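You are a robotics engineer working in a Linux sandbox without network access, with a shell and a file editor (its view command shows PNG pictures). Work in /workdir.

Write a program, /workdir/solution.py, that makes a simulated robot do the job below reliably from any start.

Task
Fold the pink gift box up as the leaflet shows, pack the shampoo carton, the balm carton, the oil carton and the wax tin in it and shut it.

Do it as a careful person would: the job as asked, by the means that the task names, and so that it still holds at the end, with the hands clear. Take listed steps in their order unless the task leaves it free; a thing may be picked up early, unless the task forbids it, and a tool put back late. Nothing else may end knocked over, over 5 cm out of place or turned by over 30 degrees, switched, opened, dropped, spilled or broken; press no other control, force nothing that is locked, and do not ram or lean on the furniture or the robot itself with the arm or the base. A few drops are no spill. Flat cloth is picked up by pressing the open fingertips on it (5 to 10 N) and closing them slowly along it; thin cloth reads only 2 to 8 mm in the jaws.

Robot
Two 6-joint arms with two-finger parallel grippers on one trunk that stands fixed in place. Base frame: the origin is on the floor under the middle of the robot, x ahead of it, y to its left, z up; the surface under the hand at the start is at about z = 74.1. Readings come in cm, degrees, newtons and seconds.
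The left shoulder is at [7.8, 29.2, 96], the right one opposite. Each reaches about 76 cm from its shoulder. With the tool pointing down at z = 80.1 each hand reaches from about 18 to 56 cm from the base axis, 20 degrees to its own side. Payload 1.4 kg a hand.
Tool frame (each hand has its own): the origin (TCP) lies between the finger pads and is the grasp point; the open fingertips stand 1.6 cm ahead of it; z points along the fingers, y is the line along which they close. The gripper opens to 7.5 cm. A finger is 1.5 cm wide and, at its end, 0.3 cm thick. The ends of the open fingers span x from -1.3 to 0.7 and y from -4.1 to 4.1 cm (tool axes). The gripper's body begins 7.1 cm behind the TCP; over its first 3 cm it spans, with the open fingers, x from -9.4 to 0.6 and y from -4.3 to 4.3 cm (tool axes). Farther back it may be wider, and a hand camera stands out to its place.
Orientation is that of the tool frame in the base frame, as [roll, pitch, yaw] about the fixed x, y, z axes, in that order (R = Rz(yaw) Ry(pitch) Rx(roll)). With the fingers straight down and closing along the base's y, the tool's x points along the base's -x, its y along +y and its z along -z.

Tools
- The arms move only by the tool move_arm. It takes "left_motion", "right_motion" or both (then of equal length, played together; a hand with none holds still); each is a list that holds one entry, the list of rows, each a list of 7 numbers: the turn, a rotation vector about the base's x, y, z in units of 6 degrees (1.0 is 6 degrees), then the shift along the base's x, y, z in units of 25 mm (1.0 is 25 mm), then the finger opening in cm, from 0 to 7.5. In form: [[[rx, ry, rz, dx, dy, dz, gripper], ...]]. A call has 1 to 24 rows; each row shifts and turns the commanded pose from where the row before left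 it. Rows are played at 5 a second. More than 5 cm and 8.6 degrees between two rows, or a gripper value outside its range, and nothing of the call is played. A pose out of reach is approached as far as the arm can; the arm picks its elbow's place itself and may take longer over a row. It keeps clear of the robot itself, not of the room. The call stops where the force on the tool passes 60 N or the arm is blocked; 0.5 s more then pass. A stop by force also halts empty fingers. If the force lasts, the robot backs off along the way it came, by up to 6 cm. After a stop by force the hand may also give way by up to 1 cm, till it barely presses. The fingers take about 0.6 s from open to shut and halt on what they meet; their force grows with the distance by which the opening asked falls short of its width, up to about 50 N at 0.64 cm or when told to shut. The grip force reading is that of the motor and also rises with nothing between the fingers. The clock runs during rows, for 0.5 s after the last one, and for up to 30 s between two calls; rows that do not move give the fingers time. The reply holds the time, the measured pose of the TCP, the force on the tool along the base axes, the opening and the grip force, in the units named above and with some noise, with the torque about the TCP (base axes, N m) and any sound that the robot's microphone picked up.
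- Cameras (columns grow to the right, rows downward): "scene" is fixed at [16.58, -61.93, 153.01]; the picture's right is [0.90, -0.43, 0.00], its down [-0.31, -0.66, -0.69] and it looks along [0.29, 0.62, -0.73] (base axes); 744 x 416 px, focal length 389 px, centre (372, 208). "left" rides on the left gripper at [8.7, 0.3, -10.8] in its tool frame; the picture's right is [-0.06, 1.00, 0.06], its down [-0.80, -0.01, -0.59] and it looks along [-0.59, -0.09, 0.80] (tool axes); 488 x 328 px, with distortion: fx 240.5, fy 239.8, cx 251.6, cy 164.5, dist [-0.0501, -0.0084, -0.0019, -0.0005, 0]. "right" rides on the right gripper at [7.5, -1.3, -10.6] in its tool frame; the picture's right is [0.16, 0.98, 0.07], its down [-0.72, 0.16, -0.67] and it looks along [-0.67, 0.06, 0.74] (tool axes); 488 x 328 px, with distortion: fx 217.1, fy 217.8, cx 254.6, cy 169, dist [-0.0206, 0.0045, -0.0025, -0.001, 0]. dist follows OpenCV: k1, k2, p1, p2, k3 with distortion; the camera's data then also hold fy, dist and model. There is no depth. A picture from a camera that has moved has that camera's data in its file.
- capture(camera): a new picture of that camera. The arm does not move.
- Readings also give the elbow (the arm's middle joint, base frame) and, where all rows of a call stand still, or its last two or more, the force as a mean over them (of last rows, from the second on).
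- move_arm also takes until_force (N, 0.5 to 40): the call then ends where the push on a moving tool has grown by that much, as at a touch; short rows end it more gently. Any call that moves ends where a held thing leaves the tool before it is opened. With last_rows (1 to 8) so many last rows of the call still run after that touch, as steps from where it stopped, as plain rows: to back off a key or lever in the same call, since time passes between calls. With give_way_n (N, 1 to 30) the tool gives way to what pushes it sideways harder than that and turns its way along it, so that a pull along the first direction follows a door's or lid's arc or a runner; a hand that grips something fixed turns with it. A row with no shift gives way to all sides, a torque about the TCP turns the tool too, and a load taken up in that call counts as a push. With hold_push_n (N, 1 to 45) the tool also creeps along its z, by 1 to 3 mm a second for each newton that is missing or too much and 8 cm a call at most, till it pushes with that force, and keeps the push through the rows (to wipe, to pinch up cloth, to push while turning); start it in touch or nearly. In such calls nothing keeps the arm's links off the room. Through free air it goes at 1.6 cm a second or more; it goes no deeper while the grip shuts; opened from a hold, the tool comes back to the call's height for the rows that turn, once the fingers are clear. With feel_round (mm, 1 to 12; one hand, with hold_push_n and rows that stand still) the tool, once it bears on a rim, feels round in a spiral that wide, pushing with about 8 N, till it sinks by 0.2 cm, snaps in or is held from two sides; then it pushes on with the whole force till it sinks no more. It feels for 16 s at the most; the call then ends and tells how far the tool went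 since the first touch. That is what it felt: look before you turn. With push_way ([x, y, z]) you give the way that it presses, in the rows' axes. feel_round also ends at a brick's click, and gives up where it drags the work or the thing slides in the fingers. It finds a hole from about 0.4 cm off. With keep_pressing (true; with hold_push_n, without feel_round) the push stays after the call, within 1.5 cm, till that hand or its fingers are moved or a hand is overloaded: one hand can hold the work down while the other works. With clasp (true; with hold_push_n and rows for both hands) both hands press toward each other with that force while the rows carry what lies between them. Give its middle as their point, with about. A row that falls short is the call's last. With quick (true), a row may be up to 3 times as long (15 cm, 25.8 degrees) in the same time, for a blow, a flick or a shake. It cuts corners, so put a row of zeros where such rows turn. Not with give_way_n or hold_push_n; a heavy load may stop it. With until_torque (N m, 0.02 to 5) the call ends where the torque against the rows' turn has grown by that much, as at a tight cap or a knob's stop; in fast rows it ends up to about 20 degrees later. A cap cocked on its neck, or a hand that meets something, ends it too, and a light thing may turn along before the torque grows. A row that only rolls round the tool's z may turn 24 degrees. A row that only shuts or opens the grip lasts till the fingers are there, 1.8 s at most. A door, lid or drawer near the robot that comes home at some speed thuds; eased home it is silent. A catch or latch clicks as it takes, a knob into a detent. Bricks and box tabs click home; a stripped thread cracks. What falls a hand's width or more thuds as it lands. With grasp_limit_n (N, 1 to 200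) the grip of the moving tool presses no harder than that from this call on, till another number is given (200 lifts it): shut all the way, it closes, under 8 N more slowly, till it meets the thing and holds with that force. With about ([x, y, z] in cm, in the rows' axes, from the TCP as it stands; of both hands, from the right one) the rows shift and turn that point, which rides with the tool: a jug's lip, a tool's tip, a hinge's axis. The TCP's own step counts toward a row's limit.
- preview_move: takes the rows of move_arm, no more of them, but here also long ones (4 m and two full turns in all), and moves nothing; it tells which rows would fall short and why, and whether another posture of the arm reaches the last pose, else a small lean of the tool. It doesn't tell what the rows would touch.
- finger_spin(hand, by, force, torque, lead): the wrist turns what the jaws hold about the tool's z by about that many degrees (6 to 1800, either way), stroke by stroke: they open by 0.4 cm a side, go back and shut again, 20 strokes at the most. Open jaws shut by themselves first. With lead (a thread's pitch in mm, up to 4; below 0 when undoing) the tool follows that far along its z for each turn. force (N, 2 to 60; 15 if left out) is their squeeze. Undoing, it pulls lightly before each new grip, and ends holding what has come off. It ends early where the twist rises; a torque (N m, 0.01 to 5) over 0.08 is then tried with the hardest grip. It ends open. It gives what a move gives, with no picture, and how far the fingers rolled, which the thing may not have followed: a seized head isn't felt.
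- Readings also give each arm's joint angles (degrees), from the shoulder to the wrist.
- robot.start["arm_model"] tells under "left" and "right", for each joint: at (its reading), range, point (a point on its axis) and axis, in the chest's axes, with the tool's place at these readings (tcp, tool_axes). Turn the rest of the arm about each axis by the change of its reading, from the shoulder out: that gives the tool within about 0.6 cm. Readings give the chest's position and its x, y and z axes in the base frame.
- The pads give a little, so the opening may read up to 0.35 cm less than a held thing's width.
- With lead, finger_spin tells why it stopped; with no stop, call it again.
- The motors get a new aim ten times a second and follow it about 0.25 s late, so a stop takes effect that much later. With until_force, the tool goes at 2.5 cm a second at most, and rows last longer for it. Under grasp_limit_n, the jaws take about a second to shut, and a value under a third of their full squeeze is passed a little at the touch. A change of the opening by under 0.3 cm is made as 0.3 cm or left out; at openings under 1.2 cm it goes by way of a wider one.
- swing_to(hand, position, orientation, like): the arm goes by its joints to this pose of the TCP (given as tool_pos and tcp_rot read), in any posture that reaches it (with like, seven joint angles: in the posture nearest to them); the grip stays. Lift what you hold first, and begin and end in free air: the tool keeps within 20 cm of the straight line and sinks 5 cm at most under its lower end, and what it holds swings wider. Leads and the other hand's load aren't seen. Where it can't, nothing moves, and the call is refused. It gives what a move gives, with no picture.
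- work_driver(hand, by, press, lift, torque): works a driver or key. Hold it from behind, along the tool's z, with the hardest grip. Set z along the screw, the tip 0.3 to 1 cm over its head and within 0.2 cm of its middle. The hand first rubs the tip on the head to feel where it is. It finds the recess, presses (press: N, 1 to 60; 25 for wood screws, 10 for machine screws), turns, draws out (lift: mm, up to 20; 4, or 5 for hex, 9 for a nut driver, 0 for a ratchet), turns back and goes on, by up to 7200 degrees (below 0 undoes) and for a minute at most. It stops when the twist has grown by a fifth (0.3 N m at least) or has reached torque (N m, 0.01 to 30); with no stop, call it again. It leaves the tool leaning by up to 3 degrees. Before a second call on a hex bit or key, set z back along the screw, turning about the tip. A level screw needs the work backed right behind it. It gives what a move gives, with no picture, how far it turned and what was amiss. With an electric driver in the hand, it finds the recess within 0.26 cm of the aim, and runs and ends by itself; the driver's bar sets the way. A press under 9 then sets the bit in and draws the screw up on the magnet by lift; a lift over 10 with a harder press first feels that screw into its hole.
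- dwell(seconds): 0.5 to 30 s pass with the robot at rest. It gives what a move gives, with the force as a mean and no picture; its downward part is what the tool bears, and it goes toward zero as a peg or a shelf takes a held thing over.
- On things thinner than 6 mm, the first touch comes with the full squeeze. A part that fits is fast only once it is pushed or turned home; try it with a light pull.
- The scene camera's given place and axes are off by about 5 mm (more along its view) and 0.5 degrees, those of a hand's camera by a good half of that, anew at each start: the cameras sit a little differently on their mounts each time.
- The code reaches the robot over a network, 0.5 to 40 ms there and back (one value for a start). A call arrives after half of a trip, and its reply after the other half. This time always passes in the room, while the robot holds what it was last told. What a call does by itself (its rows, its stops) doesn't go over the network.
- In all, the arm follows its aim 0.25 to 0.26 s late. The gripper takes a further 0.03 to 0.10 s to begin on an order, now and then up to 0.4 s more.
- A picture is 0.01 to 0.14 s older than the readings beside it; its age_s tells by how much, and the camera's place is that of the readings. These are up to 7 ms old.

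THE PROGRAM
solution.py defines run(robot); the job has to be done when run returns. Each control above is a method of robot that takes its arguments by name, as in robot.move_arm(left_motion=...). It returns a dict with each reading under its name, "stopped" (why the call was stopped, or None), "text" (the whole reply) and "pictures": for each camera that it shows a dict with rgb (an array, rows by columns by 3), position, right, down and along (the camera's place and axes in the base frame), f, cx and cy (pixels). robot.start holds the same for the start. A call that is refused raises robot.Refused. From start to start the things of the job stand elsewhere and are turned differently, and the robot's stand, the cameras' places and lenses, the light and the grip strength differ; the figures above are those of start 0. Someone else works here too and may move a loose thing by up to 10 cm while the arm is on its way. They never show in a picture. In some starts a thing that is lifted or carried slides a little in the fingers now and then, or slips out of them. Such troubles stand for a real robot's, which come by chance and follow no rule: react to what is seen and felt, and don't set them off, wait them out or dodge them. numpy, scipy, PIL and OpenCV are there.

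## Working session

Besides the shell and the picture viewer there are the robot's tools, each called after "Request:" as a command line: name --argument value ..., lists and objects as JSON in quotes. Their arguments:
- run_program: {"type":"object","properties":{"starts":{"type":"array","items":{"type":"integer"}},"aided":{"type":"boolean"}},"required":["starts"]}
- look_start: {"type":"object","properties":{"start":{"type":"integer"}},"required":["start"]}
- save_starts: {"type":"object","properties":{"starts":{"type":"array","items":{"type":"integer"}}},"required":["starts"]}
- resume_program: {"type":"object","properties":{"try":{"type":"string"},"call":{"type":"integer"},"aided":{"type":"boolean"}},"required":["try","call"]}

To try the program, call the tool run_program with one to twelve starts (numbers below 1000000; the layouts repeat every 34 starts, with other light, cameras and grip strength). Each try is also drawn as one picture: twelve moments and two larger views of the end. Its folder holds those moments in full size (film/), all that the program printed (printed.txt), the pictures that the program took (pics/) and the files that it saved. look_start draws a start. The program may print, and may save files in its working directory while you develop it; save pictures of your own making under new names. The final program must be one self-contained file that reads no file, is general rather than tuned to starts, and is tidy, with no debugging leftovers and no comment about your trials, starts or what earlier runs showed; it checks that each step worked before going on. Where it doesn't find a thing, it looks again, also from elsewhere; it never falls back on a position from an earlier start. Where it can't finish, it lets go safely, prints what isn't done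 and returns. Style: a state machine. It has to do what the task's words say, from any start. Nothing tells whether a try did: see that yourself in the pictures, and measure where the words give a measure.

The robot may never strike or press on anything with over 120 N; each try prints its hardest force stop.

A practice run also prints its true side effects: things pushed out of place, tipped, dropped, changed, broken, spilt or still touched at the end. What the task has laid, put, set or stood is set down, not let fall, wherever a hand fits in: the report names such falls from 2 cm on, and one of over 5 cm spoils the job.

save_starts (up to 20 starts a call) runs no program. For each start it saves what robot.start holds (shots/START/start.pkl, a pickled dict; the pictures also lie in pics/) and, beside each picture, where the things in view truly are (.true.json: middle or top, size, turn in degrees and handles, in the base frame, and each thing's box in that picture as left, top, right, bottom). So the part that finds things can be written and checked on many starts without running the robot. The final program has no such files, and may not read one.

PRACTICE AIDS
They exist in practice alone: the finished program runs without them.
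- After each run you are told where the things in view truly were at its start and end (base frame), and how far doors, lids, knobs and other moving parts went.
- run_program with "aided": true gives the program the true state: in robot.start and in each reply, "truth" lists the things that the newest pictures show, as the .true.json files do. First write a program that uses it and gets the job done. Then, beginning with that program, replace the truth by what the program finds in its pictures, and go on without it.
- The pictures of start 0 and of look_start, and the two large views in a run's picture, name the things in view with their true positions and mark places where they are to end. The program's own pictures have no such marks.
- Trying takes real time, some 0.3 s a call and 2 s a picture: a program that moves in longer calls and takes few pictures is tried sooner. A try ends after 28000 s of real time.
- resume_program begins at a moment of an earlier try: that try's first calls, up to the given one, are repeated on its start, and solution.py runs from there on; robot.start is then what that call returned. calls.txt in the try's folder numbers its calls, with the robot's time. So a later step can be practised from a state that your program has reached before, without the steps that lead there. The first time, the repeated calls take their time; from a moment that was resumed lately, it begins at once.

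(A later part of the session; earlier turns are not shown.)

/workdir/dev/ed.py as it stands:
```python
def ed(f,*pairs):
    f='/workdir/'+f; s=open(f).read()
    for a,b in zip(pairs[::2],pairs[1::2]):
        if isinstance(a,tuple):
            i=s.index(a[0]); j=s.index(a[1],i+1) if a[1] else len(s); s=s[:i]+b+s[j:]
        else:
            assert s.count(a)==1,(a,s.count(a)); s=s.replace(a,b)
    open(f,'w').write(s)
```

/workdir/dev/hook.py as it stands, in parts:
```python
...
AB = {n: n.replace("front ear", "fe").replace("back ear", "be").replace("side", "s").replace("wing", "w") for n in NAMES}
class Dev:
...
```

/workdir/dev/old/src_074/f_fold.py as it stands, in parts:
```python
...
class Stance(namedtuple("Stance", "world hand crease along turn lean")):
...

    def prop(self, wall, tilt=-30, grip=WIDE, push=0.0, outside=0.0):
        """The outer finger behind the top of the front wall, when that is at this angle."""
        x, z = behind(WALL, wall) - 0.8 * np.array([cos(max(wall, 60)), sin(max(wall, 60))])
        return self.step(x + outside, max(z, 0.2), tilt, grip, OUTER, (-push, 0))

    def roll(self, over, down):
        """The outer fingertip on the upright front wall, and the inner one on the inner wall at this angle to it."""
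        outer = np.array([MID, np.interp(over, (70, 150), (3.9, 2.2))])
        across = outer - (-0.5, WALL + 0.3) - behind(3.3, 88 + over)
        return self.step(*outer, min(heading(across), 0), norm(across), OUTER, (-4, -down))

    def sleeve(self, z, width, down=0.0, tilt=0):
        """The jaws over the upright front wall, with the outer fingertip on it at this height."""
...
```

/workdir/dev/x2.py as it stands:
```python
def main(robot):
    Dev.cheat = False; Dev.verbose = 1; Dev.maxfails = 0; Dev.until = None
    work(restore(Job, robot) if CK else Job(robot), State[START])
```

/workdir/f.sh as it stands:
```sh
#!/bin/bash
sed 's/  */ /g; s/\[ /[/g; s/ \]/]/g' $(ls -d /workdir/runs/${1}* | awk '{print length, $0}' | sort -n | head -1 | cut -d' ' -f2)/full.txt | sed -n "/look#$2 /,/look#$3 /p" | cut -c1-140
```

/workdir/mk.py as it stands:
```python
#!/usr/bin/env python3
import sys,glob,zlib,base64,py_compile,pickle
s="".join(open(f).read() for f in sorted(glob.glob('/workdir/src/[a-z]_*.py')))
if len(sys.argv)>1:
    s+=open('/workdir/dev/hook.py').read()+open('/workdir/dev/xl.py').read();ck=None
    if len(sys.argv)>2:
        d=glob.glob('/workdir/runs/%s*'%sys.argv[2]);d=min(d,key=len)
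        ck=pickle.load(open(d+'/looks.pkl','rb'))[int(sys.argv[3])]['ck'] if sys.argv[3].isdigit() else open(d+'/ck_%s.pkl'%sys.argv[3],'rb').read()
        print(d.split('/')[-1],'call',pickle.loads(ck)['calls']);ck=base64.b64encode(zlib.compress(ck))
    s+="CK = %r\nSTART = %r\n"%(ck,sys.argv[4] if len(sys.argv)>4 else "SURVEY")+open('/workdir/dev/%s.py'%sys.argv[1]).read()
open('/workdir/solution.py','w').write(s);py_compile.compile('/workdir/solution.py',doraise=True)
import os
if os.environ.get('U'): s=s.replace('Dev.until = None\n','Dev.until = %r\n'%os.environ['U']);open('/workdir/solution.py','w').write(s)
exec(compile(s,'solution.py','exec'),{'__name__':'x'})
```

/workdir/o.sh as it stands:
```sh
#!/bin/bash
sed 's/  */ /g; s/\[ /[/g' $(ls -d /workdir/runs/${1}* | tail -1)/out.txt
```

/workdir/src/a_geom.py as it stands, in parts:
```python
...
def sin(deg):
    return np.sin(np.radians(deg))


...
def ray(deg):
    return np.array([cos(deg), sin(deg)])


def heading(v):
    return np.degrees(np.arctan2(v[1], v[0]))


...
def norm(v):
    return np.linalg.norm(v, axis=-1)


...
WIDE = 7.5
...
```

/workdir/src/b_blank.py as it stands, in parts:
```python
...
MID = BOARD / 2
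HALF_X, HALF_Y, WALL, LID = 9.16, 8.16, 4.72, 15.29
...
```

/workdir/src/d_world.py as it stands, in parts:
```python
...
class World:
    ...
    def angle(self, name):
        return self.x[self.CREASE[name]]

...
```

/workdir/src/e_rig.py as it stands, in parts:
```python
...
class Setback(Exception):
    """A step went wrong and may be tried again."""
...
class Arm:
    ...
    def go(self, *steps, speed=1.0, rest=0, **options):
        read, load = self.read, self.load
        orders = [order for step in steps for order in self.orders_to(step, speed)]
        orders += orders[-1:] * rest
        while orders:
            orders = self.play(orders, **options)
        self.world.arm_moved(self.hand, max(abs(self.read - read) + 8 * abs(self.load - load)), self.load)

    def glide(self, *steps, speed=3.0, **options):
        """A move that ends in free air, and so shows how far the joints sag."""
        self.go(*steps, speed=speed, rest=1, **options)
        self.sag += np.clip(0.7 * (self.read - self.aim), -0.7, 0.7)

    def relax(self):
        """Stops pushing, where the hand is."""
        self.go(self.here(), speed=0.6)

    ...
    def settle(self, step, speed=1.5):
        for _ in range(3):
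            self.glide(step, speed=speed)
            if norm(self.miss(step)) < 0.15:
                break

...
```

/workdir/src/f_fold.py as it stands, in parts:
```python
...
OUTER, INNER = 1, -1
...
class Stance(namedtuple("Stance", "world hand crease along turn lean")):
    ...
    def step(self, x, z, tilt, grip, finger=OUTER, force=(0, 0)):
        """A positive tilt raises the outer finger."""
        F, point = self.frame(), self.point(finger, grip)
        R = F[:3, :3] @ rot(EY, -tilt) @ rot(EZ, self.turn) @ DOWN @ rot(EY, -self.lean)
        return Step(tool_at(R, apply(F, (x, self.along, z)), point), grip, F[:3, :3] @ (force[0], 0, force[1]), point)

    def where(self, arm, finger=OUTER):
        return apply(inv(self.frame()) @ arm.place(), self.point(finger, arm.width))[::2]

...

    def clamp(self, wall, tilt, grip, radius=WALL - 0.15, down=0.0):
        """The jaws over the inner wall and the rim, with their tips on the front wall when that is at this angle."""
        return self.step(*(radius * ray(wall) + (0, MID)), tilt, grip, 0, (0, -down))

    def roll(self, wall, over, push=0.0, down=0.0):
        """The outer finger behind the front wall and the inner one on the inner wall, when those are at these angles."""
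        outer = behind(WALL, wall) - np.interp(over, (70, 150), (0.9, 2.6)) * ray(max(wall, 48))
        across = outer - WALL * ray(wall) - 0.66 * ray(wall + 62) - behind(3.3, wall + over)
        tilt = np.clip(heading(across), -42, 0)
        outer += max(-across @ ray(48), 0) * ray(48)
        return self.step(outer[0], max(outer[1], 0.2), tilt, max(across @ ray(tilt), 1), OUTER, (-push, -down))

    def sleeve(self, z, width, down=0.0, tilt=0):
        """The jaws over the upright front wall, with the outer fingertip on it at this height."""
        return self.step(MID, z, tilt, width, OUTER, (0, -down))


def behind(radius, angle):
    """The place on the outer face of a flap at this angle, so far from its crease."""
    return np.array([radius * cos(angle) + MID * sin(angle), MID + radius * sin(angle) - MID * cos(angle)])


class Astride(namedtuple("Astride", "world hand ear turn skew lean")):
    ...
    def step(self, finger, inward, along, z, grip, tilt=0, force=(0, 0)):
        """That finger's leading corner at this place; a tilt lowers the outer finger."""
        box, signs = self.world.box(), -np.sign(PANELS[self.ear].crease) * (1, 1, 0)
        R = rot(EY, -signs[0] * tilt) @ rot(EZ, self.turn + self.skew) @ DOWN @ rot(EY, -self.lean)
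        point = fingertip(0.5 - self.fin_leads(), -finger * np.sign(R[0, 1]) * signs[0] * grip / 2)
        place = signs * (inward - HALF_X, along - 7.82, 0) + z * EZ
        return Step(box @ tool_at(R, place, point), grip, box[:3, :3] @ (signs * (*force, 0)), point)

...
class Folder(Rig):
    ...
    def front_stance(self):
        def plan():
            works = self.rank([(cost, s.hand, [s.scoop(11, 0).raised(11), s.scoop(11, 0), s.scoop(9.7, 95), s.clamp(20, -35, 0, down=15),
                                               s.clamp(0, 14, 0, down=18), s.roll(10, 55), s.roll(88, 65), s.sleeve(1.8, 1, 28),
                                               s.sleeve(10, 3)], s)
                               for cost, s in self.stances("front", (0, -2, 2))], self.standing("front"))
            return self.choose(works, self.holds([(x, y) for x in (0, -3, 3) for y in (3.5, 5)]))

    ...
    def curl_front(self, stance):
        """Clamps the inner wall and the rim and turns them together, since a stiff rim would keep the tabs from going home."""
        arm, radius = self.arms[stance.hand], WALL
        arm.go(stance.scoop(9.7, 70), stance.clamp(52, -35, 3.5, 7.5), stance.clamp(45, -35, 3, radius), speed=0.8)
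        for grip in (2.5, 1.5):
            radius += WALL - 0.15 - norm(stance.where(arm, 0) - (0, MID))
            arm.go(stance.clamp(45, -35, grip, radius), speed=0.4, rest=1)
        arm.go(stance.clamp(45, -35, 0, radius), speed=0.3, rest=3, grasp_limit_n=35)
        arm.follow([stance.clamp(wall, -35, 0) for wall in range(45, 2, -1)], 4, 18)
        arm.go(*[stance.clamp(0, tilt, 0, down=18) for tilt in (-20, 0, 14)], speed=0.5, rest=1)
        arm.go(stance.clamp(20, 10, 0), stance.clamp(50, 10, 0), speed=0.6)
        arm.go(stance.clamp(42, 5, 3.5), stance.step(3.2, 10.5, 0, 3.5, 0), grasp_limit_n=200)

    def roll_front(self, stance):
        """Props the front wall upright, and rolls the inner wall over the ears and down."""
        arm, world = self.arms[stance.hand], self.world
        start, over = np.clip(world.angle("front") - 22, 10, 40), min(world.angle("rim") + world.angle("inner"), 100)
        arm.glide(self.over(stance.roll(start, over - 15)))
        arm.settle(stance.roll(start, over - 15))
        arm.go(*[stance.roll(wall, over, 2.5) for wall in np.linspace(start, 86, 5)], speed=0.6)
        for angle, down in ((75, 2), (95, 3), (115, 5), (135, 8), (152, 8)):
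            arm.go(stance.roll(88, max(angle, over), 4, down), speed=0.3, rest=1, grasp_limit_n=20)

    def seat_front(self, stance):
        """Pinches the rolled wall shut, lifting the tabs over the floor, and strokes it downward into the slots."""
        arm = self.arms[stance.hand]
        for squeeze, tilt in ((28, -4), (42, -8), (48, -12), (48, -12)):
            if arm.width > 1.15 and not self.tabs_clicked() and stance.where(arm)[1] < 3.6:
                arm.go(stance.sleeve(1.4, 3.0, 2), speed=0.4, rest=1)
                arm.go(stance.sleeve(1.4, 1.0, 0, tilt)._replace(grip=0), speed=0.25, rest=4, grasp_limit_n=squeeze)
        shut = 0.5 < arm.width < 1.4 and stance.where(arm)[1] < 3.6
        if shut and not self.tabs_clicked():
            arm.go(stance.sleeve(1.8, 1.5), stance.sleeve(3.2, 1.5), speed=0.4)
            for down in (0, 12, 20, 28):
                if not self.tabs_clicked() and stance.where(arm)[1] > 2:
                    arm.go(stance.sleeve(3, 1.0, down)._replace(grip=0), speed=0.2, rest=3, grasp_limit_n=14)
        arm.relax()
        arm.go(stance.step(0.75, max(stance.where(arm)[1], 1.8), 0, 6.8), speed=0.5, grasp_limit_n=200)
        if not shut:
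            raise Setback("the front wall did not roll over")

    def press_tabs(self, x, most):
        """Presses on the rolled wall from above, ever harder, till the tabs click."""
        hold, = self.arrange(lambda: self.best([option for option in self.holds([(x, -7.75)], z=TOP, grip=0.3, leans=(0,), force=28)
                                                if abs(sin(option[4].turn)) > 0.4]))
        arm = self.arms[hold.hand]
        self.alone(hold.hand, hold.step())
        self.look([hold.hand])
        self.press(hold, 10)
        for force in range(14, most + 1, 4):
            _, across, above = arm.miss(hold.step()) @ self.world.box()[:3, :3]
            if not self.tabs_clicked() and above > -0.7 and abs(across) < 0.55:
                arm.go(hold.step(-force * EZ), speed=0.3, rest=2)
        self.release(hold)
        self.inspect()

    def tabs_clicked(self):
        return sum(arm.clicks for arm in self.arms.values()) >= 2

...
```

```bash
cd /workdir && cat > /tmp/e.py <<'EOF'
exec(open('dev/ed.py').read())
ed('src/f_fold.py',
'radius=WALL - 0.15, down', 'radius=WALL - 0.25, down',
'radius += WALL - 0.15 -', 'radius += WALL - 0.25 -',
('    def roll(self', '    def sleeve('), '''    def prop(self, wall, tilt=-30, grip=WIDE, push=0.0, outside=0.0):
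        """The outer finger behind the top of the front wall, when that is at this angle."""
        x, z = behind(WALL, wall) - 0.8 * ray(max(wall, 60))
        return self.step(x + outside, max(z, 0.2), tilt, grip, OUTER, (-push, 0))

    def roll(self, over, down):
        """The outer fingertip on the upright front wall, and the inner one on the inner wall at this angle to it."""
        outer = np.array([MID, np.interp(over, (70, 150), (3.9, 2.2))])
        across = outer - (-0.5, WALL + 0.3) - behind(3.3, 88 + over)
        return self.step(*outer, min(heading(across), 0), norm(across), OUTER, (-4, -down))

''',
's.clamp(0, 14, 0, down=18), s.roll(10, 55), s.roll(88, 65), s.sleeve', 's.clamp(0, 26, 0, down=18), s.prop(12), s.prop(86, -54), s.sleeve',
'(-20, 0, 14)]', '(-20, 0, 26)]',
'stance.clamp(20, 10, 0), stance.clamp(50, 10, 0)', 'stance.clamp(25, 22, 0), stance.clamp(55, 22, 0)',
'stance.clamp(42, 5, 3.5)', 'stance.clamp(38, 5, 3.5)',
('    def roll_front(', '    def seat_front('), '''    def roll_front(self, stance):
        """Props the front wall upright, and rolls the inner wall over the ears and down."""
        arm, start = self.arms[stance.hand], np.clip(self.world.angle("front") - 10, 8, 50)
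        arm.glide(self.over(stance.prop(start, outside=1.8)))
        arm.settle(stance.prop(start, outside=1.8))
        arm.go(*[stance.prop(wall, push=3) for wall in np.linspace(start, 86, 5)], speed=0.6)
        arm.go(stance.prop(86, -54, WIDE, 3), stance.prop(86, -54, 4.7, 3), speed=0.6, rest=1)
        for over, down in ((70, 1), (95, 2), (115, 5), (135, 8), (152, 8)):
            arm.go(stance.roll(over, down), speed=0.3, rest=1, grasp_limit_n=20)

''')
EOF
python3 /tmp/e.py && U=fold_front ./mk.py x2 072_start2 fold_ears FRONT
```

```text
072_start2 call 414
```

Request:
resume_program --try "072_start2" --call 414 --aided true

```text
start 2: the program ran to its end; ended at 709 s after 103 calls; force stops 0; side effects: none; picture: runs/076_start2/film.png
truly, at the start (base frame, cm): pink gift box middle [42.8, 0.7, 74.9], turned 31.0 degrees; shampoo carton middle [45.7, -30.6, 75.9], turned -92.0 degrees; pink gift box inside top [42.7, 0.9, 75.1], turned 31.0 degrees; balm carton middle [48.9, 32.6, 76.0], turned 150.0 degrees; oil carton middle [31.9, -34.5, 75.8], turned 99.0 degrees; wax tin middle [33.0, 38.3, 75.9], turned 8.0 degrees; pink gift box left side middle [32.9, -5.2, 74.9], turned to 0.0 degrees (shut 90.0, open 0.0); pink gift box left front ear middle [38.5, -14.4, 74.9], turned to -0.0 degrees (shut 90.0, open 0.0); pink gift box left back ear middle [27.6, 3.8, 74.9], turned to 0.0 degrees (shut 90.0, open 0.0); pink gift box left lid wing middle [23.1, 13.2, 74.9], turned to 0.0 degrees (shut 90.0, open 0.0); pink gift box front wall middle [48.2, -8.3, 74.9], turned to -0.0 degrees (shut 90.0, open 0.0); pink gift box wall top middle [49.6, -10.6, 74.9], turned to -0.0 degrees (shut 90.0, open 0.0); pink gift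 box inner wall middle [50.9, -12.9, 74.9], turned to 0.0 degrees (shut 90.0, open 0.0); pink gift box lid middle [32.3, 18.4, 74.9], turned to 0.0 degrees (shut 90.0, open 0.0); pink gift box back wall middle [37.4, 9.8, 74.9], turned to -0.0 degrees (shut 90.0, open 0.0); pink gift box lid flap middle [27.4, 26.5, 74.9], turned to 0.0 degrees (shut 90.0, open 0.0)
truly, at the end (base frame, cm): pink gift box middle [34.5, -7.3, 74.9], turned -10.0 degrees; shampoo carton middle [45.7, -30.6, 75.9], turned -92.0 degrees; pink gift box inside top [34.5, -7.2, 75.1], turned -10.0 degrees; balm carton middle [48.9, 32.6, 76.0], turned 150.0 degrees; oil carton middle [31.9, -34.5, 75.8], turned 99.0 degrees; pink gift box inner wall middle [33.0, -15.8, 79.8], turned to 63.0 degrees (shut 90.0, open 0.0); pink gift box wall top middle [32.6, -18.1, 79.0], turned to 52.9 degrees (shut 90.0, open 0.0); pink gift box left back ear middle [29.2, 1.5, 77.5], turned to 90.4 degrees (shut 90.0, open 0.0); pink gift box right front ear middle [39.4, -16.2, 77.4], turned to 89.0 degrees (shut 90.0, open 0.0); pink gift box front wall middle [32.8, -16.8, 76.8], turned to 52.2 degrees (shut 90.0, open 0.0); pink gift box left side middle [25.3, -5.8, 77.3], turned to 85.6 degrees (shut 90.0, open 0.0); pink gift box back wall middle [36.3, 3.0, 74.9], turned to -0.0 degrees (shut 90.0, open 0.0); pink gift box left front ear middle [26.8, -14.1, 77.5], turned to 87.2 degrees (shut 90.0, open 0.0); pink gift box right side middle [43.6, -8.9, 77.3], turned to 87.7 degrees (shut 90.0, open 0.0); pink gift box right back ear middle [42.3, -1.0, 77.4], turned to 95.5 degrees (shut 90.0, open 0.0); pink gift box lid middle [38.0, 12.9, 74.9], turned to -0.0 degrees (shut 90.0, open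 0.0)
truly, parts that move: pink gift box left side turns from 90 (shut) to 0 (open) degrees: 0 at the start, 0 to 90.5 on the way, 85.6 at the end; pink gift box left front ear turns from 90 (shut) to 0 (open) degrees: -0 at the start, -0 to 98.3 on the way, 87.2 at the end; pink gift box left back ear turns from 90 (shut) to 0 (open) degrees: 0 at the start, 0 to 90.7 on the way, 90.4 at the end; pink gift box left lid wing turns from 90 (shut) to 0 (open) degrees: 0 at the start, 0 to 0.1 on the way, 0.1 at the end; pink gift box front wall turns from 90 (shut) to 0 (open) degrees: -0 at the start, -0.1 to 90.9 on the way, 52.2 at the end; pink gift box wall top turns from 90 (shut) to 0 (open) degrees: -0 at the start, -0 to 102.4 on the way, 52.9 at the end; pink gift box inner wall turns from 90 (shut) to 0 (open) degrees: 0 at the start, 0 to 108.1 on the way, 63 at the end; pink gift box lid turns from 90 (shut) to 0 (open) degrees: 0 at the start, -0.1 to 0.1 on the way, -0 at the end
```

```bash
cd /workdir && ./o.sh 076 | sed -n '/curl_front/,$p'
```

```text
 curl_front right front 2 90 12
 r [1.9 -11.5 3.6] m [-0.1 -0. 0.1] F [0 0 -1] g2.9/0 front=34 rim=12 inner=14
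 r [2.1 -11.4 3.3] m [0.1 -0.2 0.1] F [1 0 0] g1.5/0 front=38
 r [2.1 -11.5 3. ] m [0.1 -0.4 -0.2] F [0 2 -2] g0.3/31 front=42 inner=4
 r [2.2 -11.9 2.7] m [0.2 -0. 0.1] F [-2 -5 0] g0.3/32 front=35 rim=18
 r [2.3 -12.1 2.4] m [0.3 0.1 0.4] F [-1 -2 -5] g0.3/32 front=30 rim=22
 r [2.3 -12.4 2. ] m [0.3 0. 0.5] F [-1 -1 -7] g0.3/31 front=25 rim=26
 r [2.3 -12.5 1.6] m [0.3 -0. 0.5] F [-2 2 -8] g0.3/33 front=20 rim=31 inner=6
 r [2.2 -12.7 1.1] m [0.2 -0.1 0.3] F [-3 1 -8] g0.3/33 front=12 rim=38
 r [2.2 -12.8 0.5] m [0.2 -0.2 0.1] F [1 0 -8] g0.3/33 front=5 rim=46
 r [2.1 -12.6 0.4] m [0.1 0. 0.3] F [0 2 -19] g0.3/32 front=0 rim=102 inner=14
 r [2.1 -11.2 3.7] m [0.1 -0.5 -0.1] F [-1 2 2] g0.3/30 front=48 rim=55 inner=10
 r [2.1 -11.3 10.7] m [0.1 0. 0.2] F [0 0 0] g3.5/0 front=20 inner=13
 look#6 c489 rs 0.86 [0.8 -0.3 -0.1 -0.3] front:24/20 rim:34/54 inner:31/13
 roll_front right front 2 90 12
 r [2.3 -9.3 3.6] m [0.3 -0.7 -0.5] F [0 4 0] g7.5/0 front=73
 r [2.4 -8.5 4.6] m [0.4 0.1 0.5] F [0 2 -1] g4.7/0 front=87
 r [2.4 -8.1 4.6] m [0.4 0.2 0.7] F [1 5 -1] g4.4/1 fe-=96 front=91 rim=53
 r [2.5 -8. 4.4] m [0.5 0.3 1. ] F [1 5 -5] g4.5/1 fe-=98 rim=59 fe+=98
 r [2.5 -8. 4. ] m [0.5 0.3 1.1] F [0 5 -8] g3.9/1 s-=86 rim=68 inner=23 fe+=100
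 r [2.5 -7.9 3.8] m [0.5 0.4 1.3] F [1 5 -15] g3.3/5 s-=89 rim=78 inner=28 fe+=97
 r [2.5 -7.9 3.2] m [0.5 0.4 1. ] F [1 5 -12] g2.4/7 fe-=93 rim=98 inner=33 s+=90 fe+=93
 seat_front right front 2 90 12
 r [2.8 -8. 2.2] m [0.8 0.3 0.8] F [0 0 -6] g3.1/0 inner=42
 r [2.7 -7.8 2.2] m [0.7 0.5 0.8] F [0 0 -4] g1.6/24 fe-=90 front=89 rim=84 inner=81 fe+=90
 r [2.6 -8. 1.7] m [0.6 0.3 0.3] F [-1 -2 -1] g3.0/0 rim=86 inner=64
 r [2.5 -8. 1.5] m [0.5 0.3 0.1] F [-2 -5 1] g1.1/32 rim=69 inner=108
 l [-2.8 4.8 7.6] m [0.3 -0.1 0.1] F [0 -1 1] g5.9/0 s-=86 fe-=87 front=52 rim=53 inner=63 s+=88
 look#7 c517 lrs 0.86 [0.8 -0.2 -0.1 -0.3] front:52/52 rim:58/53 inner:58/63
SETBACK the tabs have not clicked home fold_front ['fold_front']
 cpu 36
END call 517 t=709 s-=86 fe-=87 be-=90 front=52 rim=53 inner=63 be+=96 s+=88 fe+=89 box=34.5,-7.3,-10,t0
```

```bash
cd /workdir && ./f.sh 076 6 7 | sed -n '/seat_front/,$p'; sed -n 8,50p dev/hook.py; sed -n 1,60p src/b_blank.py
```

```text
 seat_front right front 2 90 12
 r [2.8 -8. 2.2] m [0.8 0.3 0.8] F [0 0 -6] g3.1/0 inner=42
 r [2.7 -7.8 2.2] m [0.7 0.5 0.8] F [0 0 -4] g1.6/24 fe-=90 front=89 rim=84 inner=81 fe+=90
 r [2.6 -8. 1.7] m [0.6 0.3 0.3] F [-1 -2 -1] g3.0/0 rim=86 inner=64
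 r [2.5 -8. 1.5] m [0.5 0.3 0.1] F [-2 -5 1] g1.1/32 rim=69 inner=108
 r [2.1 -8.5 3.1] m [0.1 -0.2 -0.1] F [-1 0 0] g1.5/0 
 r [2.3 -8.2 3.2] m [0.3 0.2 0.2] F [0 -1 0] g1.0/9 
 r [2.4 -8.1 3.3] m [0.4 0.2 0.3] F [2 1 -12] g1.0/9 
 r [2.4 -8. 3.4] m [0.4 0.3 0.4] F [0 0 -19] g1.0/8 
 r [2.3 -8.2 2.9] m [0.3 0.1 -0.1] F [0 0 -25] g1.0/11 
 r [2.2 -7.7 2.8] m [-0.1 -0. -0.2] F [1 1 -4] g1.0/10 
 r [2.1 -9.1 2.7] m [0.1 -0.2 -0.1] F [0 -1 0] g6.7/0 
 r [2.2 -5.9 7.4] m [0.1 -0.2 -0.2] F [0 0 0] g6.7/0 
 l [-3.1 4.9 0.4] m [-0.2 -0.4 0.1] F [2 -1 -2] g5.9/0 
 l [-2.8 4.8 7.6] m [0.3 -0.1 0.1] F [0 -1 1] g5.9/0 s-=86 fe-=87 front=52 rim=53 inner=63 s+=88
 look#7 c517 lrs 0.86 [0.8 -0.2 -0.1 -0.3] front:52/52 rim:58/53 inner:58/63
class Dev:
    ang = {}; box = None; things = {}; calls = 0; clock = 0; verbose = True; rig = None; looks = []; cheat = True; said = {}; keep = True
def P(*a, files=("out.txt", "full.txt")):
    for n in files:
        with open(n, "a") as f: f.write(" ".join(str(x) for x in a) + "\n")
def V(*a): P(*a, files=("full.txt",))
def dnote(r):
    for t in r.get("truth") or []:
        n = t["name"].replace("pink gift box ", "")
        if n in SHORT: Dev.ang[SHORT[n]] = t["now"]
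        elif n == "pink gift box": Dev.box = t
        else: Dev.things[n] = t
    Dev.clock = r.get("clock", Dev.clock)
def differs(n, a):
    b = Dev.said.get(n, 0)
    if n != "box": return abs(a - b) >= 2
    return b == 0 or (abs(np.array(a.replace("t", "").split(","), float) - np.array(b.replace("t", "").split(","), float)) > (0.25, 0.25, 1.5, 1.5)).any()
def tstr(full=False):
    now = {AB[n]: int(round(a)) for n, a in Dev.ang.items()}
    if Dev.box: now["box"] = "%.1f,%.1f,%.0f,t%s" % (*Dev.box["centre"][:2], Dev.box["yaw"], Dev.box["tilt"])
    s = " ".join(f"{n}={a}" for n, a in now.items() if (a != 0 if full else differs(n, a)))
    Dev.said.update({n: a for n, a in now.items() if full or differs(n, a)})
    return s
class Spy:
    def __init__(s, r): s._r = r; s.start = r.start; s.Refused = r.Refused; dnote(r.start)
    def __getattr__(s, n):
        def f(**kw):
            Dev.calls += 1
            r = getattr(s._r, n)(**kw); dnote(r)
            if n != "capture":
                for l in r["text"].split("\n"):
                    if not l.startswith(("clock", "left_", "right_", "chest")) and "joints allow" not in l and "stops so far" not in l: P("  >>", l[:200])
            return r
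        return f
_go = Arm.go
def go(self, *steps, **kw):
    try: _go(self, *steps, **kw)
    finally:
        if steps:
            B = inv(self.world.box()); s = steps[-1]; t = tstr()
            (P if Dev.verbose > (not t) else V)(f"  {self.hand[0]}", apply(B @ self.place(), s.point).round(1), "m", (B[:3, :3] @ self.miss(s)).round(1), "F", (B[:3, :3] @ -self.force).round().astype(int), "g%.1f/%.0f" % (self.width, self.squeeze), t)
Arm.go = go
_look = Rig.look


# ---------------------------------------------------------------- the blank
# Its own frame has the origin on the table under the floor's middle, and y toward the lid.

BOARD = 0.29
MID = BOARD / 2
HALF_X, HALF_Y, WALL, LID = 9.16, 8.16, 4.72, 15.29
TOP = WALL + BOARD
Panel = namedtuple("Panel", "parent crease axis outline")


def blank_panels():
    def whole(half):
        return half + [(-x, y) for x, y in half[::-1]]

    panels = {
        "floor": (None, (0, 0), EX, whole([(HALF_X, -HALF_Y), (HALF_X, HALF_Y)])),
        "front": ("floor", (0, -HALF_Y), -EX, whole([(HALF_X, -12.88), (HALF_X, -HALF_Y)])),
        "rim": ("front", (0, -12.88), -EX, whole([(8.68, -13.54), (8.68, -12.88)])),
        "inner": ("rim", (0, -13.54), -EX, whole([(3.4, -17.95), (3.4, -18.18), (6.75, -18.18), (6.75, -17.95),
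                                                  (8.68, -17.95), (8.68, -13.54)])),
        "back": ("floor", (0, HALF_Y), EX, whole([(HALF_X, HALF_Y), (HALF_X, 12.87)])),
        "lid": ("back", (0, 12.87), EX, whole([(8.7, 12.87), (8.7, 28.16)])),
        "flap": ("lid", (0, 28.16), EX, whole([(8.2, 28.16), (7.0, 32.0)])),
    }
    for s, tag in ((1, "+"), (-1, "-")):
        for name, parent, crease, axis, outline in (
            ("side", "floor", (HALF_X, 0), -s * EY, [(HALF_X, -7.82), (13.9, -7.82), (13.9, 7.82), (HALF_X, 7.82)]),
            ("front ear", "side" + tag, (11.5, -7.82), -EX,
             [(9.36, -13.66), (12.55, -13.66), (13.72, -11.7), (13.72, -7.82), (9.36, -7.82)]),
            ("back ear", "side" + tag, (11.5, 7.82), EX,
             [(9.36, 7.82), (13.72, 7.82), (13.72, 11.3), (12.55, 13.1), (9.36, 13.1)]),
            ("wing", "lid", (8.7, 21.8), -s * EY,
             [(8.7, 13.5), (9.7, 13.85), (10.9, 15.0), (11.8, 16.3), (12.5, 17.7), (12.5, 26.0), (8.7, 27.45)]),
        ):
            panels[name + tag] = (parent, (s * crease[0], crease[1]), axis, [(s * x, y) for x, y in outline][::s])
    return {name: Panel(parent, np.array([*crease, MID]), axis, np.array(outline, float))
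            for name, (parent, crease, axis, outline) in panels.items()}


PANELS = blank_panels()
NAMES = list(PANELS)
SIDES = ("side+", "side-")
SLOTS = [np.array([(x, -7.78), (x, -7.26), (x + 3.65, -7.26), (x + 3.65, -7.78)]) for x in (-6.9, 3.25)]


def lineage(name):
    return [name] + lineage(PANELS[name].parent) if name else []


CARRIES = np.array([[a in lineage(b) for b in NAMES] for a in NAMES])


def cell(xy):
    return np.clip(np.rint((xy + (16, 20)) * 20), 0, (639, 1079)).astype(np.int32)


def blank_map():
    """Raster of the flat blank: each cell holds its panel's number, or -1."""
```

```bash
cd /workdir && for r in $(grep -l "click" runs/0[5-7]*/full.txt | xargs -n1 dirname); do if grep -q ">>.*click" $r/full.txt; then echo "== $r"; sed 's/  */ /g; s/\[ /[/g; s/ \]/]/g' $r/full.txt | grep -B70 -m1 ">>.*click" | grep -E "g[01]\.[0-9]/[1-5][0-9] |click|press_tabs" | grep -v "g0\.[0-3]" | tail -7 | sed 's/m \[[^]]*\]//' | cut -c1-110; fi; done 2>&1 | head -90
```

```text
== runs/063_start14
 press_tabs 0
 >> heard: click, click
== runs/072_start3
 r [1.5 -7.9 0.5]  F [-5 1 5] g1.6/36 rim=74 inner=97
 r [1.5 -7.5 0.4]  F [-1 0 1] g1.4/36 rim=71 inner=102
 r [1.5 -7.9 0.4]  F [2 0 1] g0.9/32 
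 >> heard: click, click
== runs/072_start7
 r [1.8 -8.3 1.3]  F [-1 -1 -9] g0.9/42 
 r [1.8 -8.3 1.3]  F [-2 -1 -18] g0.9/42 
 r [1.9 -8.3 1.3]  F [0 -2 -22] g0.9/42 
 r [1.7 -8.4 1.1]  F [0 -1 -28] g0.9/42 
 r [1.7 -7.8 1.2]  F [0 0 -3] g0.9/42 
 press_tabs 0
 >> heard: click, click
```

```bash
cd /workdir && for r in 072_start2 072_start9; do echo == $r; sed 's/  */ /g; s/\[ /[/g; s/ \]/]/g' runs/$r/full.txt | sed -n '/seat_front/,$p' | grep -E "g[01]\.[0-9]/[1-5][0-9] |click|press_tabs|seat_front" | grep -v "g0\.[0-3]" | sed 's/m \[[^]]*\]//' | cut -c1-110 | head -24; done
```

```text
== 072_start2
== 072_start9
```

```bash
cd /workdir && for r in 072_start2 072_start9 072_start7 072_start3 063_start14; do echo == $r; sed 's/  */ /g; s/\[ /[/g; s/ \]/]/g' runs/$r/full.txt | sed -n '/roll_front/,$p' | grep -E "g[01]\.[0-9]/[1-5][0-9] |click|press_tabs|roll_front" | grep -v "g0\.[0-3]" | sed 's/m \[[^]]*\]//' | cut -c1-110 | head -13; done; sed 's/  */ /g; s/\[ /[/g; s/ \]/]/g' runs/072_start7/full.txt | grep -B16 -A3 -m1 ">>.*click" | cut -c1-110;  grep -h END runs/072_start[37]/out.txt
```

```text
== 072_start2
 roll_front right front 2 90 4
 r [2.3 -8.3 0.4]  F [0 0 7] g0.9/28 rim=56 inner=123
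 r [2.5 -7.7 0.5]  F [1 0 2] g0.8/27 
SETBACK the tabs have not clicked home fold_front ['fold_front']
 press_tabs 0
SETBACK the tabs have not clicked home fold_front ['fold_front']
 press_tabs 0
SETBACK the tabs have not clicked home fold_front ['fold_front']
 roll_front right front 2 90 4
 r [2.5 -8. 1.4]  F [-1 -1 0] g0.9/21 front=91 rim=55 inner=123
 r [2.5 -8. 1.6]  F [1 -1 -11] g0.9/19 rim=58 inner=121
 r [2.5 -8. 1.6]  F [1 -2 -18] g0.9/19 
 r [2.5 -8.1 1.6]  F [1 0 -25] g0.9/18 
== 072_start9
 roll_front right front 2 90 4
 r [2.1 -7.9 1.8]  F [-4 -1 -1] g1.7/24 front=91 rim=35 inner=129
 r [2.1 -8. 1.8]  F [-2 0 3] g0.8/44 rim=55 inner=124 s+=89
 r [2.2 -8. 1.8]  F [2 0 -13] g0.9/17 rim=58 inner=121
 r [2.2 -8. 1.7]  F [3 0 -20] g0.9/17 
 r [2.2 -7.9 1.7]  F [4 1 -27] g0.9/17 
 r [1.8 -7.9 1.2]  F [0 0 -31] g0.9/18 rim=60
 r [2.1 -7.6 1.6]  F [7 1 -3] g0.9/18 inner=119
SETBACK the tabs have not clicked home fold_front ['fold_front']
 roll_front right front 2 90 4
SETBACK the right arm was stopped play ['fold_front', 'f', 'roll_front']
== 072_start7
 roll_front right front 2 90 4
 r [1.8 -7.8 1.8]  F [0 2 -3] g1.9/40 inner=71 rim=90
 r [2. -7.8 1.9]  F [-2 1 -16] g1.9/18 
 r [1.9 -7.9 1.9]  F [-1 1 -19] g1.9/18 
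 r [2. -7.8 1.9]  F [-1 1 -25] g1.9/18 
 r [1.6 -7.8 1.6]  F [-1 1 -30] g1.9/17 
 r [1.9 -7.3 1.9]  F [-1 1 -4] g1.9/16 inner=74
 roll_front right front 2 90 4
 r [1.7 -7.9 1.1]  F [0 2 2] g1.6/28 inner=91 rim=77
 r [1.8 -8.4 1.1]  F [-3 0 2] g0.9/42 inner=108 rim=72
 r [1.8 -8.3 1.3]  F [-1 -1 -9] g0.9/42 
 r [1.8 -8.3 1.3]  F [-2 -1 -18] g0.9/42 
 r [1.9 -8.3 1.3]  F [0 -2 -22] g0.9/42 
== 072_start3
 roll_front right front 2 90 4
 r [1.5 -7.9 0.5]  F [-5 1 5] g1.6/36 rim=74 inner=97
 r [1.5 -7.5 0.4]  F [-1 0 1] g1.4/36 rim=71 inner=102
 roll_front right front 2 90 4
 r [1.5 -7.9 0.4]  F [2 0 1] g0.9/32 
 >> heard: click, click
 l [5.9 23.8 0.7]  F [2 0 -25] g1.9/15 w+=172
== 063_start14
 r [1.7 -8.4 1.1] m [-0.3 -0. -0.7] F [0 -1 -28] g0.9/42 
 r [1.7 -7.8 1.2] m [0. 0. 0.] F [0 0 -3] g0.9/42 
 r [2.1 -8.9 1.8] m [0.1 0. 0.] F [1 1 0] g6.8/0 inner=101 rim=78
 r [2.2 -5.6 8.5] m [0.2 -0.1 -0.1] F [-1 0 0] g6.8/0 
 l [-2.9 5.5 0.6] m [0.2 -0.1 0.2] F [2 1 0] g6.0/0 
 l [-2.9 5.4 7.6] m [-0. -0.1 0.1] F [0 -1 1] g6.0/0 
 look#64 c598 lrs 0.91 [-0.3 -0.6 0. -1.5] inner:102/100 rim:57/79 front:89/90
 press_tabs 0
 r [-10.6 -19.7 17.2] m [0. 0.2 -0.2] F [-1 1 0] g6.8/0 
 l [-1.2 51.7 17.4] m [0.1 0.2 -0.] F [-1 0 -1] g6.0/0 
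 r [0.1 -7.8 7.7] m [0.1 -0.1 0.2] F [0 0 -1] g0.3/0 
 look#65 c602 r 0.89 [-0.3 -0.6 0. -1.6] rim:58/79
 press right [0.0, -7.7, 5.0] 90 0 0.3 14
 r [-0.2 -7.8 5.9] m [-0.2 -0.1 -0.1] F [1 0 -1] g0.3/0 
 r [0.1 -7.7 5.9] m [0.1 -0. -0.1] F [-1 0 0] g0.3/0 
 r [0. -7.8 5.8] m [0. -0.1 -0.2] F [0 0 1] g0.3/0 
 >> heard: click, click
 r [0.1 -7.4 5.1] m [0.1 0.3 0.1] F [-1 0 -15] g0.3/0 inner=95 rim=84
 r [-0. -7.8 5.1] m [-0.1 -0.4 -0.1] F [-1 -1 3] g0.3/0 
 r [0.1 -7.8 7.7] m [0.1 0. 0.2] F [0 0 0] g0.3/0 
END call 1032 t=1378 fe-=90 s-=90 rim=82 front=90 inner=97 be-=92 fe+=90 back=88 s+=90 w-=95 flap=84 lid=95 be+=90 w+=95 box=47.1,-7.8,17,t0
END call 1029 t=1397 inner=95 rim=84 fe-=90 front=89 be-=90 w-=89 fe+=90 s-=90 back=88 lid=95 flap=85 w+=93 s+=90 be+=93 box=40.4,-16.2,3,t0
```

```bash
cd /workdir && cat > /tmp/e.py <<'EOF'
exec(open('dev/ed.py').read())
ed('src/f_fold.py',
('    def sleeve(', '\n\ndef behind'), '''    def sleeve(self, z, grip, down=0.0):
        """The jaws over the upright front wall, with the outer fingertip on it at this height."""
        return self.step(MID, z, 0, max(grip, 1), OUTER, (0, -down))._replace(grip=grip)
''',
's.sleeve(1.8, 1, 28)', 's.sleeve(1, 1, 14)',
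('    def seat_front(', '    def press_tabs('), '''    def seat_front(self, stance):
        """Pinches the rolled wall shut. The tabs drag on the floor, less with each pinch, and then drop into the slots."""
        arm = self.arms[stance.hand]
        for squeeze in (30, 45, 50, 50, 50):
            arm.go(stance.sleeve(0.9, 3.0, 2), speed=0.4, rest=1)
            if stance.where(arm)[1] > 3.4:
                break
            arm.go(stance.sleeve(1.1, 0), speed=0.25, rest=4, grasp_limit_n=squeeze)
            if arm.width < 0.98 or self.tabs_clicked():
                break
        shut = 0.5 < arm.width < 1.3 and stance.where(arm)[1] < 3.4
        arm.go(stance.sleeve(0.8, max(arm.width, 1.3), 3), speed=0.2, rest=1)
        arm.relax()
        arm.go(stance.step(0.75, max(stance.where(arm)[1], 1.8), 0, 6.8), speed=0.5, grasp_limit_n=200)
        if not shut:
            raise Setback("the front wall did not roll over")

''')
EOF
python3 /tmp/e.py && U=fold_front ./mk.py x2 072_start2 fold_ears FRONT
```

```text
072_start2 call 414
```

Request:
resume_program --try "072_start2" --call 414 --aided true

```text
start 2: the program ran to its end; ended at 703 s after 99 calls; force stops 0; side effects: none; picture: runs/077_start2/film.png
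truly, at the start (base frame, cm): pink gift box middle [42.8, 0.7, 74.9], turned 31.0 degrees; shampoo carton middle [45.7, -30.6, 75.9], turned -92.0 degrees; pink gift box inside top [42.7, 0.9, 75.1], turned 31.0 degrees; balm carton middle [48.9, 32.6, 76.0], turned 150.0 degrees; oil carton middle [31.9, -34.5, 75.8], turned 99.0 degrees; wax tin middle [33.0, 38.3, 75.9], turned 8.0 degrees; pink gift box left side middle [32.9, -5.2, 74.9], turned to 0.0 degrees (shut 90.0, open 0.0); pink gift box left front ear middle [38.5, -14.4, 74.9], turned to -0.0 degrees (shut 90.0, open 0.0); pink gift box left back ear middle [27.6, 3.8, 74.9], turned to 0.0 degrees (shut 90.0, open 0.0); pink gift box left lid wing middle [23.1, 13.2, 74.9], turned to 0.0 degrees (shut 90.0, open 0.0); pink gift box front wall middle [48.2, -8.3, 74.9], turned to -0.0 degrees (shut 90.0, open 0.0); pink gift box wall top middle [49.6, -10.6, 74.9], turned to -0.0 degrees (shut 90.0, open 0.0); pink gift box inner wall middle [50.9, -12.9, 74.9], turned to 0.0 degrees (shut 90.0, open 0.0); pink gift box lid middle [32.3, 18.4, 74.9], turned to 0.0 degrees (shut 90.0, open 0.0); pink gift box back wall middle [37.4, 9.8, 74.9], turned to -0.0 degrees (shut 90.0, open 0.0); pink gift box lid flap middle [27.4, 26.5, 74.9], turned to 0.0 degrees (shut 90.0, open 0.0)
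truly, at the end (base frame, cm): pink gift box middle [34.7, -7.4, 74.9], turned -10.0 degrees; shampoo carton middle [45.7, -30.6, 75.9], turned -92.0 degrees; pink gift box inside top [34.7, -7.2, 75.1], turned -10.0 degrees; balm carton middle [48.9, 32.6, 76.0], turned 150.0 degrees; oil carton middle [31.9, -34.5, 75.8], turned 99.0 degrees; pink gift box inner wall middle [33.1, -15.9, 79.9], turned to 61.1 degrees (shut 90.0, open 0.0); pink gift box left back ear middle [29.4, 1.5, 77.6], turned to 90.4 degrees (shut 90.0, open 0.0); pink gift box wall top middle [32.7, -18.2, 79.0], turned to 51.3 degrees (shut 90.0, open 0.0); pink gift box right front ear middle [39.5, -16.3, 77.4], turned to 88.6 degrees (shut 90.0, open 0.0); pink gift box front wall middle [32.9, -16.9, 76.8], turned to 51.9 degrees (shut 90.0, open 0.0); pink gift box left side middle [25.4, -5.7, 77.3], turned to 83.4 degrees (shut 90.0, open 0.0); pink gift box back wall middle [36.6, 2.9, 74.9], turned to -0.0 degrees (shut 90.0, open 0.0); pink gift box left front ear middle [26.8, -14.1, 77.6], turned to 86.9 degrees (shut 90.0, open 0.0); pink gift box right side middle [43.8, -9.1, 77.3], turned to 87.7 degrees (shut 90.0, open 0.0); pink gift box right back ear middle [42.5, -1.2, 77.4], turned to 95.6 degrees (shut 90.0, open 0.0); pink gift box lid middle [38.4, 12.8, 74.9], turned to 0.0 degrees (shut 90.0, open 0.0)
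truly, parts that move: pink gift box left side turns from 90 (shut) to 0 (open) degrees: 0 at the start, 0 to 90.4 on the way, 83.4 at the end; pink gift box left front ear turns from 90 (shut) to 0 (open) degrees: -0 at the start, -0 to 98.7 on the way, 86.9 at the end; pink gift box left back ear turns from 90 (shut) to 0 (open) degrees: 0 at the start, 0 to 90.7 on the way, 90.4 at the end; pink gift box left lid wing turns from 90 (shut) to 0 (open) degrees: 0 at the start, 0 to 0.1 on the way, 0.1 at the end; pink gift box front wall turns from 90 (shut) to 0 (open) degrees: -0 at the start, -0.1 to 91.1 on the way, 51.9 at the end; pink gift box wall top turns from 90 (shut) to 0 (open) degrees: -0 at the start, -0 to 98 on the way, 51.3 at the end; pink gift box inner wall turns from 90 (shut) to 0 (open) degrees: 0 at the start, 0 to 109 on the way, 61.1 at the end; pink gift box lid turns from 90 (shut) to 0 (open) degrees: 0 at the start, 0 to 0.1 on the way, 0 at the end
```

```bash
cd /workdir && ./f.sh 077 6 99 | sed -n '/seat_front/,$p'
```

```text
 seat_front right front 2 90 12
 r [2.5 -8.1 2.1] m [0.5 0.2 1.2] F [3 1 -7] g3.0/0 s-=90 fe-=92 rim=98 inner=45 s+=90 fe+=92
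 r [2.5 -7.6 2.] m [0.5 0.7 0.9] F [-1 1 -2] g1.8/28 rim=85 inner=78
 r [2.5 -8.1 1.4] m [0.5 0.2 0.5] F [0 1 -3] g3.0/1 fe-=90 front=88 rim=87 inner=64 fe+=90
 r [2.5 -8.2 1.3] m [0.5 0.1 0.2] F [-2 -2 2] g0.8/37 s-=88 front=90 rim=71 inner=109 s+=88
 r [2. -8.3 0.6] m [0. 0. -0.2] F [0 0 0] g1.3/0 
 r [2. -7.6 0.5] m [-0. 0. -0.1] F [1 1 -2] g1.3/0 
 r [2. -8.9 2.] m [0. -0. 0.2] F [1 0 0] g6.8/0 
 r [2.2 -5.7 7.8] m [0.2 -0.2 0.3] F [0 -1 1] g6.8/0 s-=83 fe-=87 front=52 rim=51 inner=61
 l [-3. 5.1 0.5] m [-0.1 -0.2 0.2] F [0 0 -1] g5.9/0 
 l [-2.9 5. 7.5] m [0.2 -0.1 0.] F [0 0 0] g5.9/0 
 look#7 c513 lrs 0.88 [0.7 -0.3 -0.1 -0.8] fe-:93/87 front:53/52 rim:57/51 inner:57/61
SETBACK the tabs have not clicked home fold_front ['fold_front']
 cpu 37
END call 513 t=703 s-=83 fe-=87 be-=90 front=52 rim=51 inner=61 be+=96 s+=88 fe+=89 box=34.7,-7.4,-10,t0
```

```bash
cd /workdir && cat > /tmp/e.py <<'EOF'
exec(open('dev/ed.py').read())
ed('src/f_fold.py',
('    def sleeve(', '\n\ndef behind'), '''    def sleeve(self, z, grip, down=0.0, tilt=0):
        """The jaws over the upright front wall, down to this height. A tilt draws the inner wall downward."""
        slant = (WALL - z) * sin(0.7 * tilt)
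        return self.step(MID + slant, z, tilt, max(grip, 1 + slant), OUTER, (0, -down))._replace(grip=grip)
''',
('        shut = 0.5 <', '        arm.relax()'), '''        shut = 0.5 < arm.width < 1.3 and stance.where(arm)[1] < 3.4
        for tilt in (0, 7, 14, 20):
            if shut and not self.tabs_clicked():
                arm.go(stance.sleeve(1.1, 0.3 * (tilt == 0), 5, tilt), speed=0.3, rest=2, grasp_limit_n=22)
        arm.go(stance.sleeve(1.1, max(arm.width, 2.5), 2), speed=0.2, rest=1)
''')
ed('dev/hook.py', '''"g%.1f/%.0f" % (self.width, self.squeeze), t)''', '''"g%.1f/%.0f" % (self.width, self.squeeze), t, *["%.1f" % a for n, a in sorted(Dev.ang.items()) if AB[n] in Dev.fine])''', 'keep = True', 'keep = True; fine = ()')
ed('dev/x2.py', 'Dev.verbose = 1;', 'Dev.verbose = 1; Dev.fine = ("front", "rim", "inner");')
EOF
python3 /tmp/e.py && U=fold_front ./mk.py x2 072_start2 fold_ears FRONT
```

```text
072_start2 call 414
```

Request:
resume_program --try "072_start2" --call 414 --aided true

```text
start 2: the program ran to its end; ended at 705 s after 98 calls; force stops 0; side effects: none; picture: runs/078_start2/film.png
truly, at the start (base frame, cm): pink gift box middle [42.8, 0.7, 74.9], turned 31.0 degrees; shampoo carton middle [45.7, -30.6, 75.9], turned -92.0 degrees; pink gift box inside top [42.7, 0.9, 75.1], turned 31.0 degrees; balm carton middle [48.9, 32.6, 76.0], turned 150.0 degrees; oil carton middle [31.9, -34.5, 75.8], turned 99.0 degrees; wax tin middle [33.0, 38.3, 75.9], turned 8.0 degrees; pink gift box left side middle [32.9, -5.2, 74.9], turned to 0.0 degrees (shut 90.0, open 0.0); pink gift box left front ear middle [38.5, -14.4, 74.9], turned to -0.0 degrees (shut 90.0, open 0.0); pink gift box left back ear middle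 [27.6, 3.8, 74.9], turned to 0.0 degrees (shut 90.0, open 0.0); pink gift box left lid wing middle [23.1, 13.2, 74.9], turned to 0.0 degrees (shut 90.0, open 0.0); pink gift box front wall middle [48.2, -8.3, 74.9], turned to -0.0 degrees (shut 90.0, open 0.0); pink gift box wall top middle [49.6, -10.6, 74.9], turned to -0.0 degrees (shut 90.0, open 0.0); pink gift box inner wall middle [50.9, -12.9, 74.9], turned to 0.0 degrees (shut 90.0, open 0.0); pink gift box lid middle [32.3, 18.4, 74.9], turned to 0.0 degrees (shut 90.0, open 0.0); pink gift box back wall middle [37.4, 9.8, 74.9], turned to -0.0 degrees (shut 90.0, open 0.0); pink gift box lid flap middle [27.4, 26.5, 74.9], turned to 0.0 degrees (shut 90.0, open 0.0)
truly, at the end (base frame, cm): pink gift box middle [34.5, -7.5, 74.9], turned -10.0 degrees; shampoo carton middle [45.7, -30.6, 75.9], turned -92.0 degrees; pink gift box inside top [34.5, -7.3, 75.1], turned -10.0 degrees; balm carton middle [48.9, 32.6, 76.0], turned 150.0 degrees; oil carton middle [31.9, -34.5, 75.8], turned 99.0 degrees; pink gift box wall top middle [33.1, -15.2, 79.7], turned to 83.0 degrees (shut 90.0, open 0.0); pink gift box inner wall middle [33.2, -14.9, 77.4], turned to 96.1 degrees (shut 90.0, open 0.0); pink gift box front wall middle [33.0, -15.6, 77.3], turned to 89.4 degrees (shut 90.0, open 0.0); pink gift box left back ear middle [29.4, 1.3, 77.3], turned to 90.4 degrees (shut 90.0, open 0.0); pink gift box left side middle [25.4, -5.9, 77.3], turned to 88.9 degrees (shut 90.0, open 0.0); pink gift box back wall middle [36.3, 2.9, 74.9], turned to -0.0 degrees (shut 90.0, open 0.0); pink gift box left front ear middle [26.9, -14.1, 77.3], turned to 89.6 degrees (shut 90.0, open 0.0); pink gift box right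 side middle [43.5, -9.1, 77.3], turned to 88.9 degrees (shut 90.0, open 0.0); pink gift box right back ear middle [42.2, -1.2, 77.3], turned to 95.5 degrees (shut 90.0, open 0.0); pink gift box lid middle [38.0, 12.7, 74.9], turned to -0.0 degrees (shut 90.0, open 0.0); pink gift box left lid wing middle [27.7, 14.8, 74.9], turned to 0.1 degrees (shut 90.0, open 0.0)
truly, parts that move: pink gift box left side turns from 90 (shut) to 0 (open) degrees: 0 at the start, 0 to 90.4 on the way, 88.9 at the end; pink gift box left front ear turns from 90 (shut) to 0 (open) degrees: -0 at the start, -0 to 97.7 on the way, 89.6 at the end; pink gift box left back ear turns from 90 (shut) to 0 (open) degrees: 0 at the start, 0 to 90.7 on the way, 90.4 at the end; pink gift box left lid wing turns from 90 (shut) to 0 (open) degrees: 0 at the start, 0 to 0.1 on the way, 0.1 at the end; pink gift box front wall turns from 90 (shut) to 0 (open) degrees: -0 at the start, -0.1 to 90.7 on the way, 89.4 at the end; pink gift box wall top turns from 90 (shut) to 0 (open) degrees: -0 at the start, -0 to 107.3 on the way, 83 at the end; pink gift box inner wall turns from 90 (shut) to 0 (open) degrees: 0 at the start, 0 to 108.7 on the way, 96.1 at the end; pink gift box lid turns from 90 (shut) to 0 (open) degrees: 0 at the start, 0 to 0 on the way, -0 at the end
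```

```bash
cd /workdir && r=$(ls runs | tail -1); echo $r; ./f.sh $r 6 99 | sed -n '/seat_front/,$p'
```

```text
078_start2
 seat_front right front 2 90 12
 r [2.4 -8.1 1.7] m [0.4 0.2 0.8] F [2 2 -5] g2.8/5 inner=51 90.5 50.9 98.0
 r [2.5 -7.6 1.7] m [0.5 0.7 0.6] F [-1 0 -5] g1.8/29 fe-=90 front=89 rim=86 inner=77 fe+=90 89.0 77.3 85.9
 r [2.3 -8.2 1.2] m [0.3 0.1 0.3] F [0 0 -2] g3.0/0 rim=91 inner=61 88.4 61.4 91.3
 r [2.3 -8.2 1.] m [0.3 0.1 -0.1] F [1 -2 3] g0.8/45 s-=88 rim=72 inner=109 s+=88 89.9 108.7 71.5
 r [2.4 -8. 1.2] m [0.4 0.3 0.1] F [1 -1 0] g0.9/22 89.9 108.6 71.5
 r [2.3 -8.3 1.2] m [0.3 0.3 0.1] F [1 4 -8] g1.0/22 rim=78 inner=102 90.5 101.9 78.5
 >> heard: click, click
 r [2.2 -8.7 1.3] m [0.2 0.2 0.2] F [1 6 -7] g1.4/24 front=91 rim=84 inner=96 90.6 96.1 84.4
 r [1.6 -8.6 0.8] m [-0.4 -0.3 -0.3] F [0 -1 1] g2.5/0 front=89 89.4 96.1 83.0
 r [1.6 -7.5 0.8] m [-0.1 -0.2 -0.1] F [-1 -1 0] g2.5/0 89.4 96.1 83.0
 r [2.2 -9.1 1.8] m [0.2 -0.2 0.] F [0 1 0] g6.8/0 89.4 96.1 83.0
 r [2.4 -5.8 7.6] m [0.2 -0.1 0.1] F [0 -1 0] g6.8/0 89.4 96.1 83.0
 l [-3.1 5.1 0.5] m [-0.2 -0.4 0.2] F [2 -1 -4] g5.8/0 89.4 96.1 83.0
 l [-2.8 5. 7.7] m [0.2 -0.1 0.2] F [1 1 -1] g5.9/0 89.4 96.1 83.0
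 look#7 c512 lrs 0.89 [0.8 -0.1 -0.1 -0.5] front:89/89 rim:76/83 inner:79/96
CK fold_front c512 t=705 s-=89 fe-=90 be-=90 front=89 rim=83 inner=96 be+=96 s+=89 fe+=90 box=34.5,-7.5,-10,t0
 cpu 37
END call 512 t=705 s-=89 fe-=90 be-=90 front=89 rim=83 inner=96 be+=96 s+=89 fe+=90 box=34.5,-7.5,-10,t0
```

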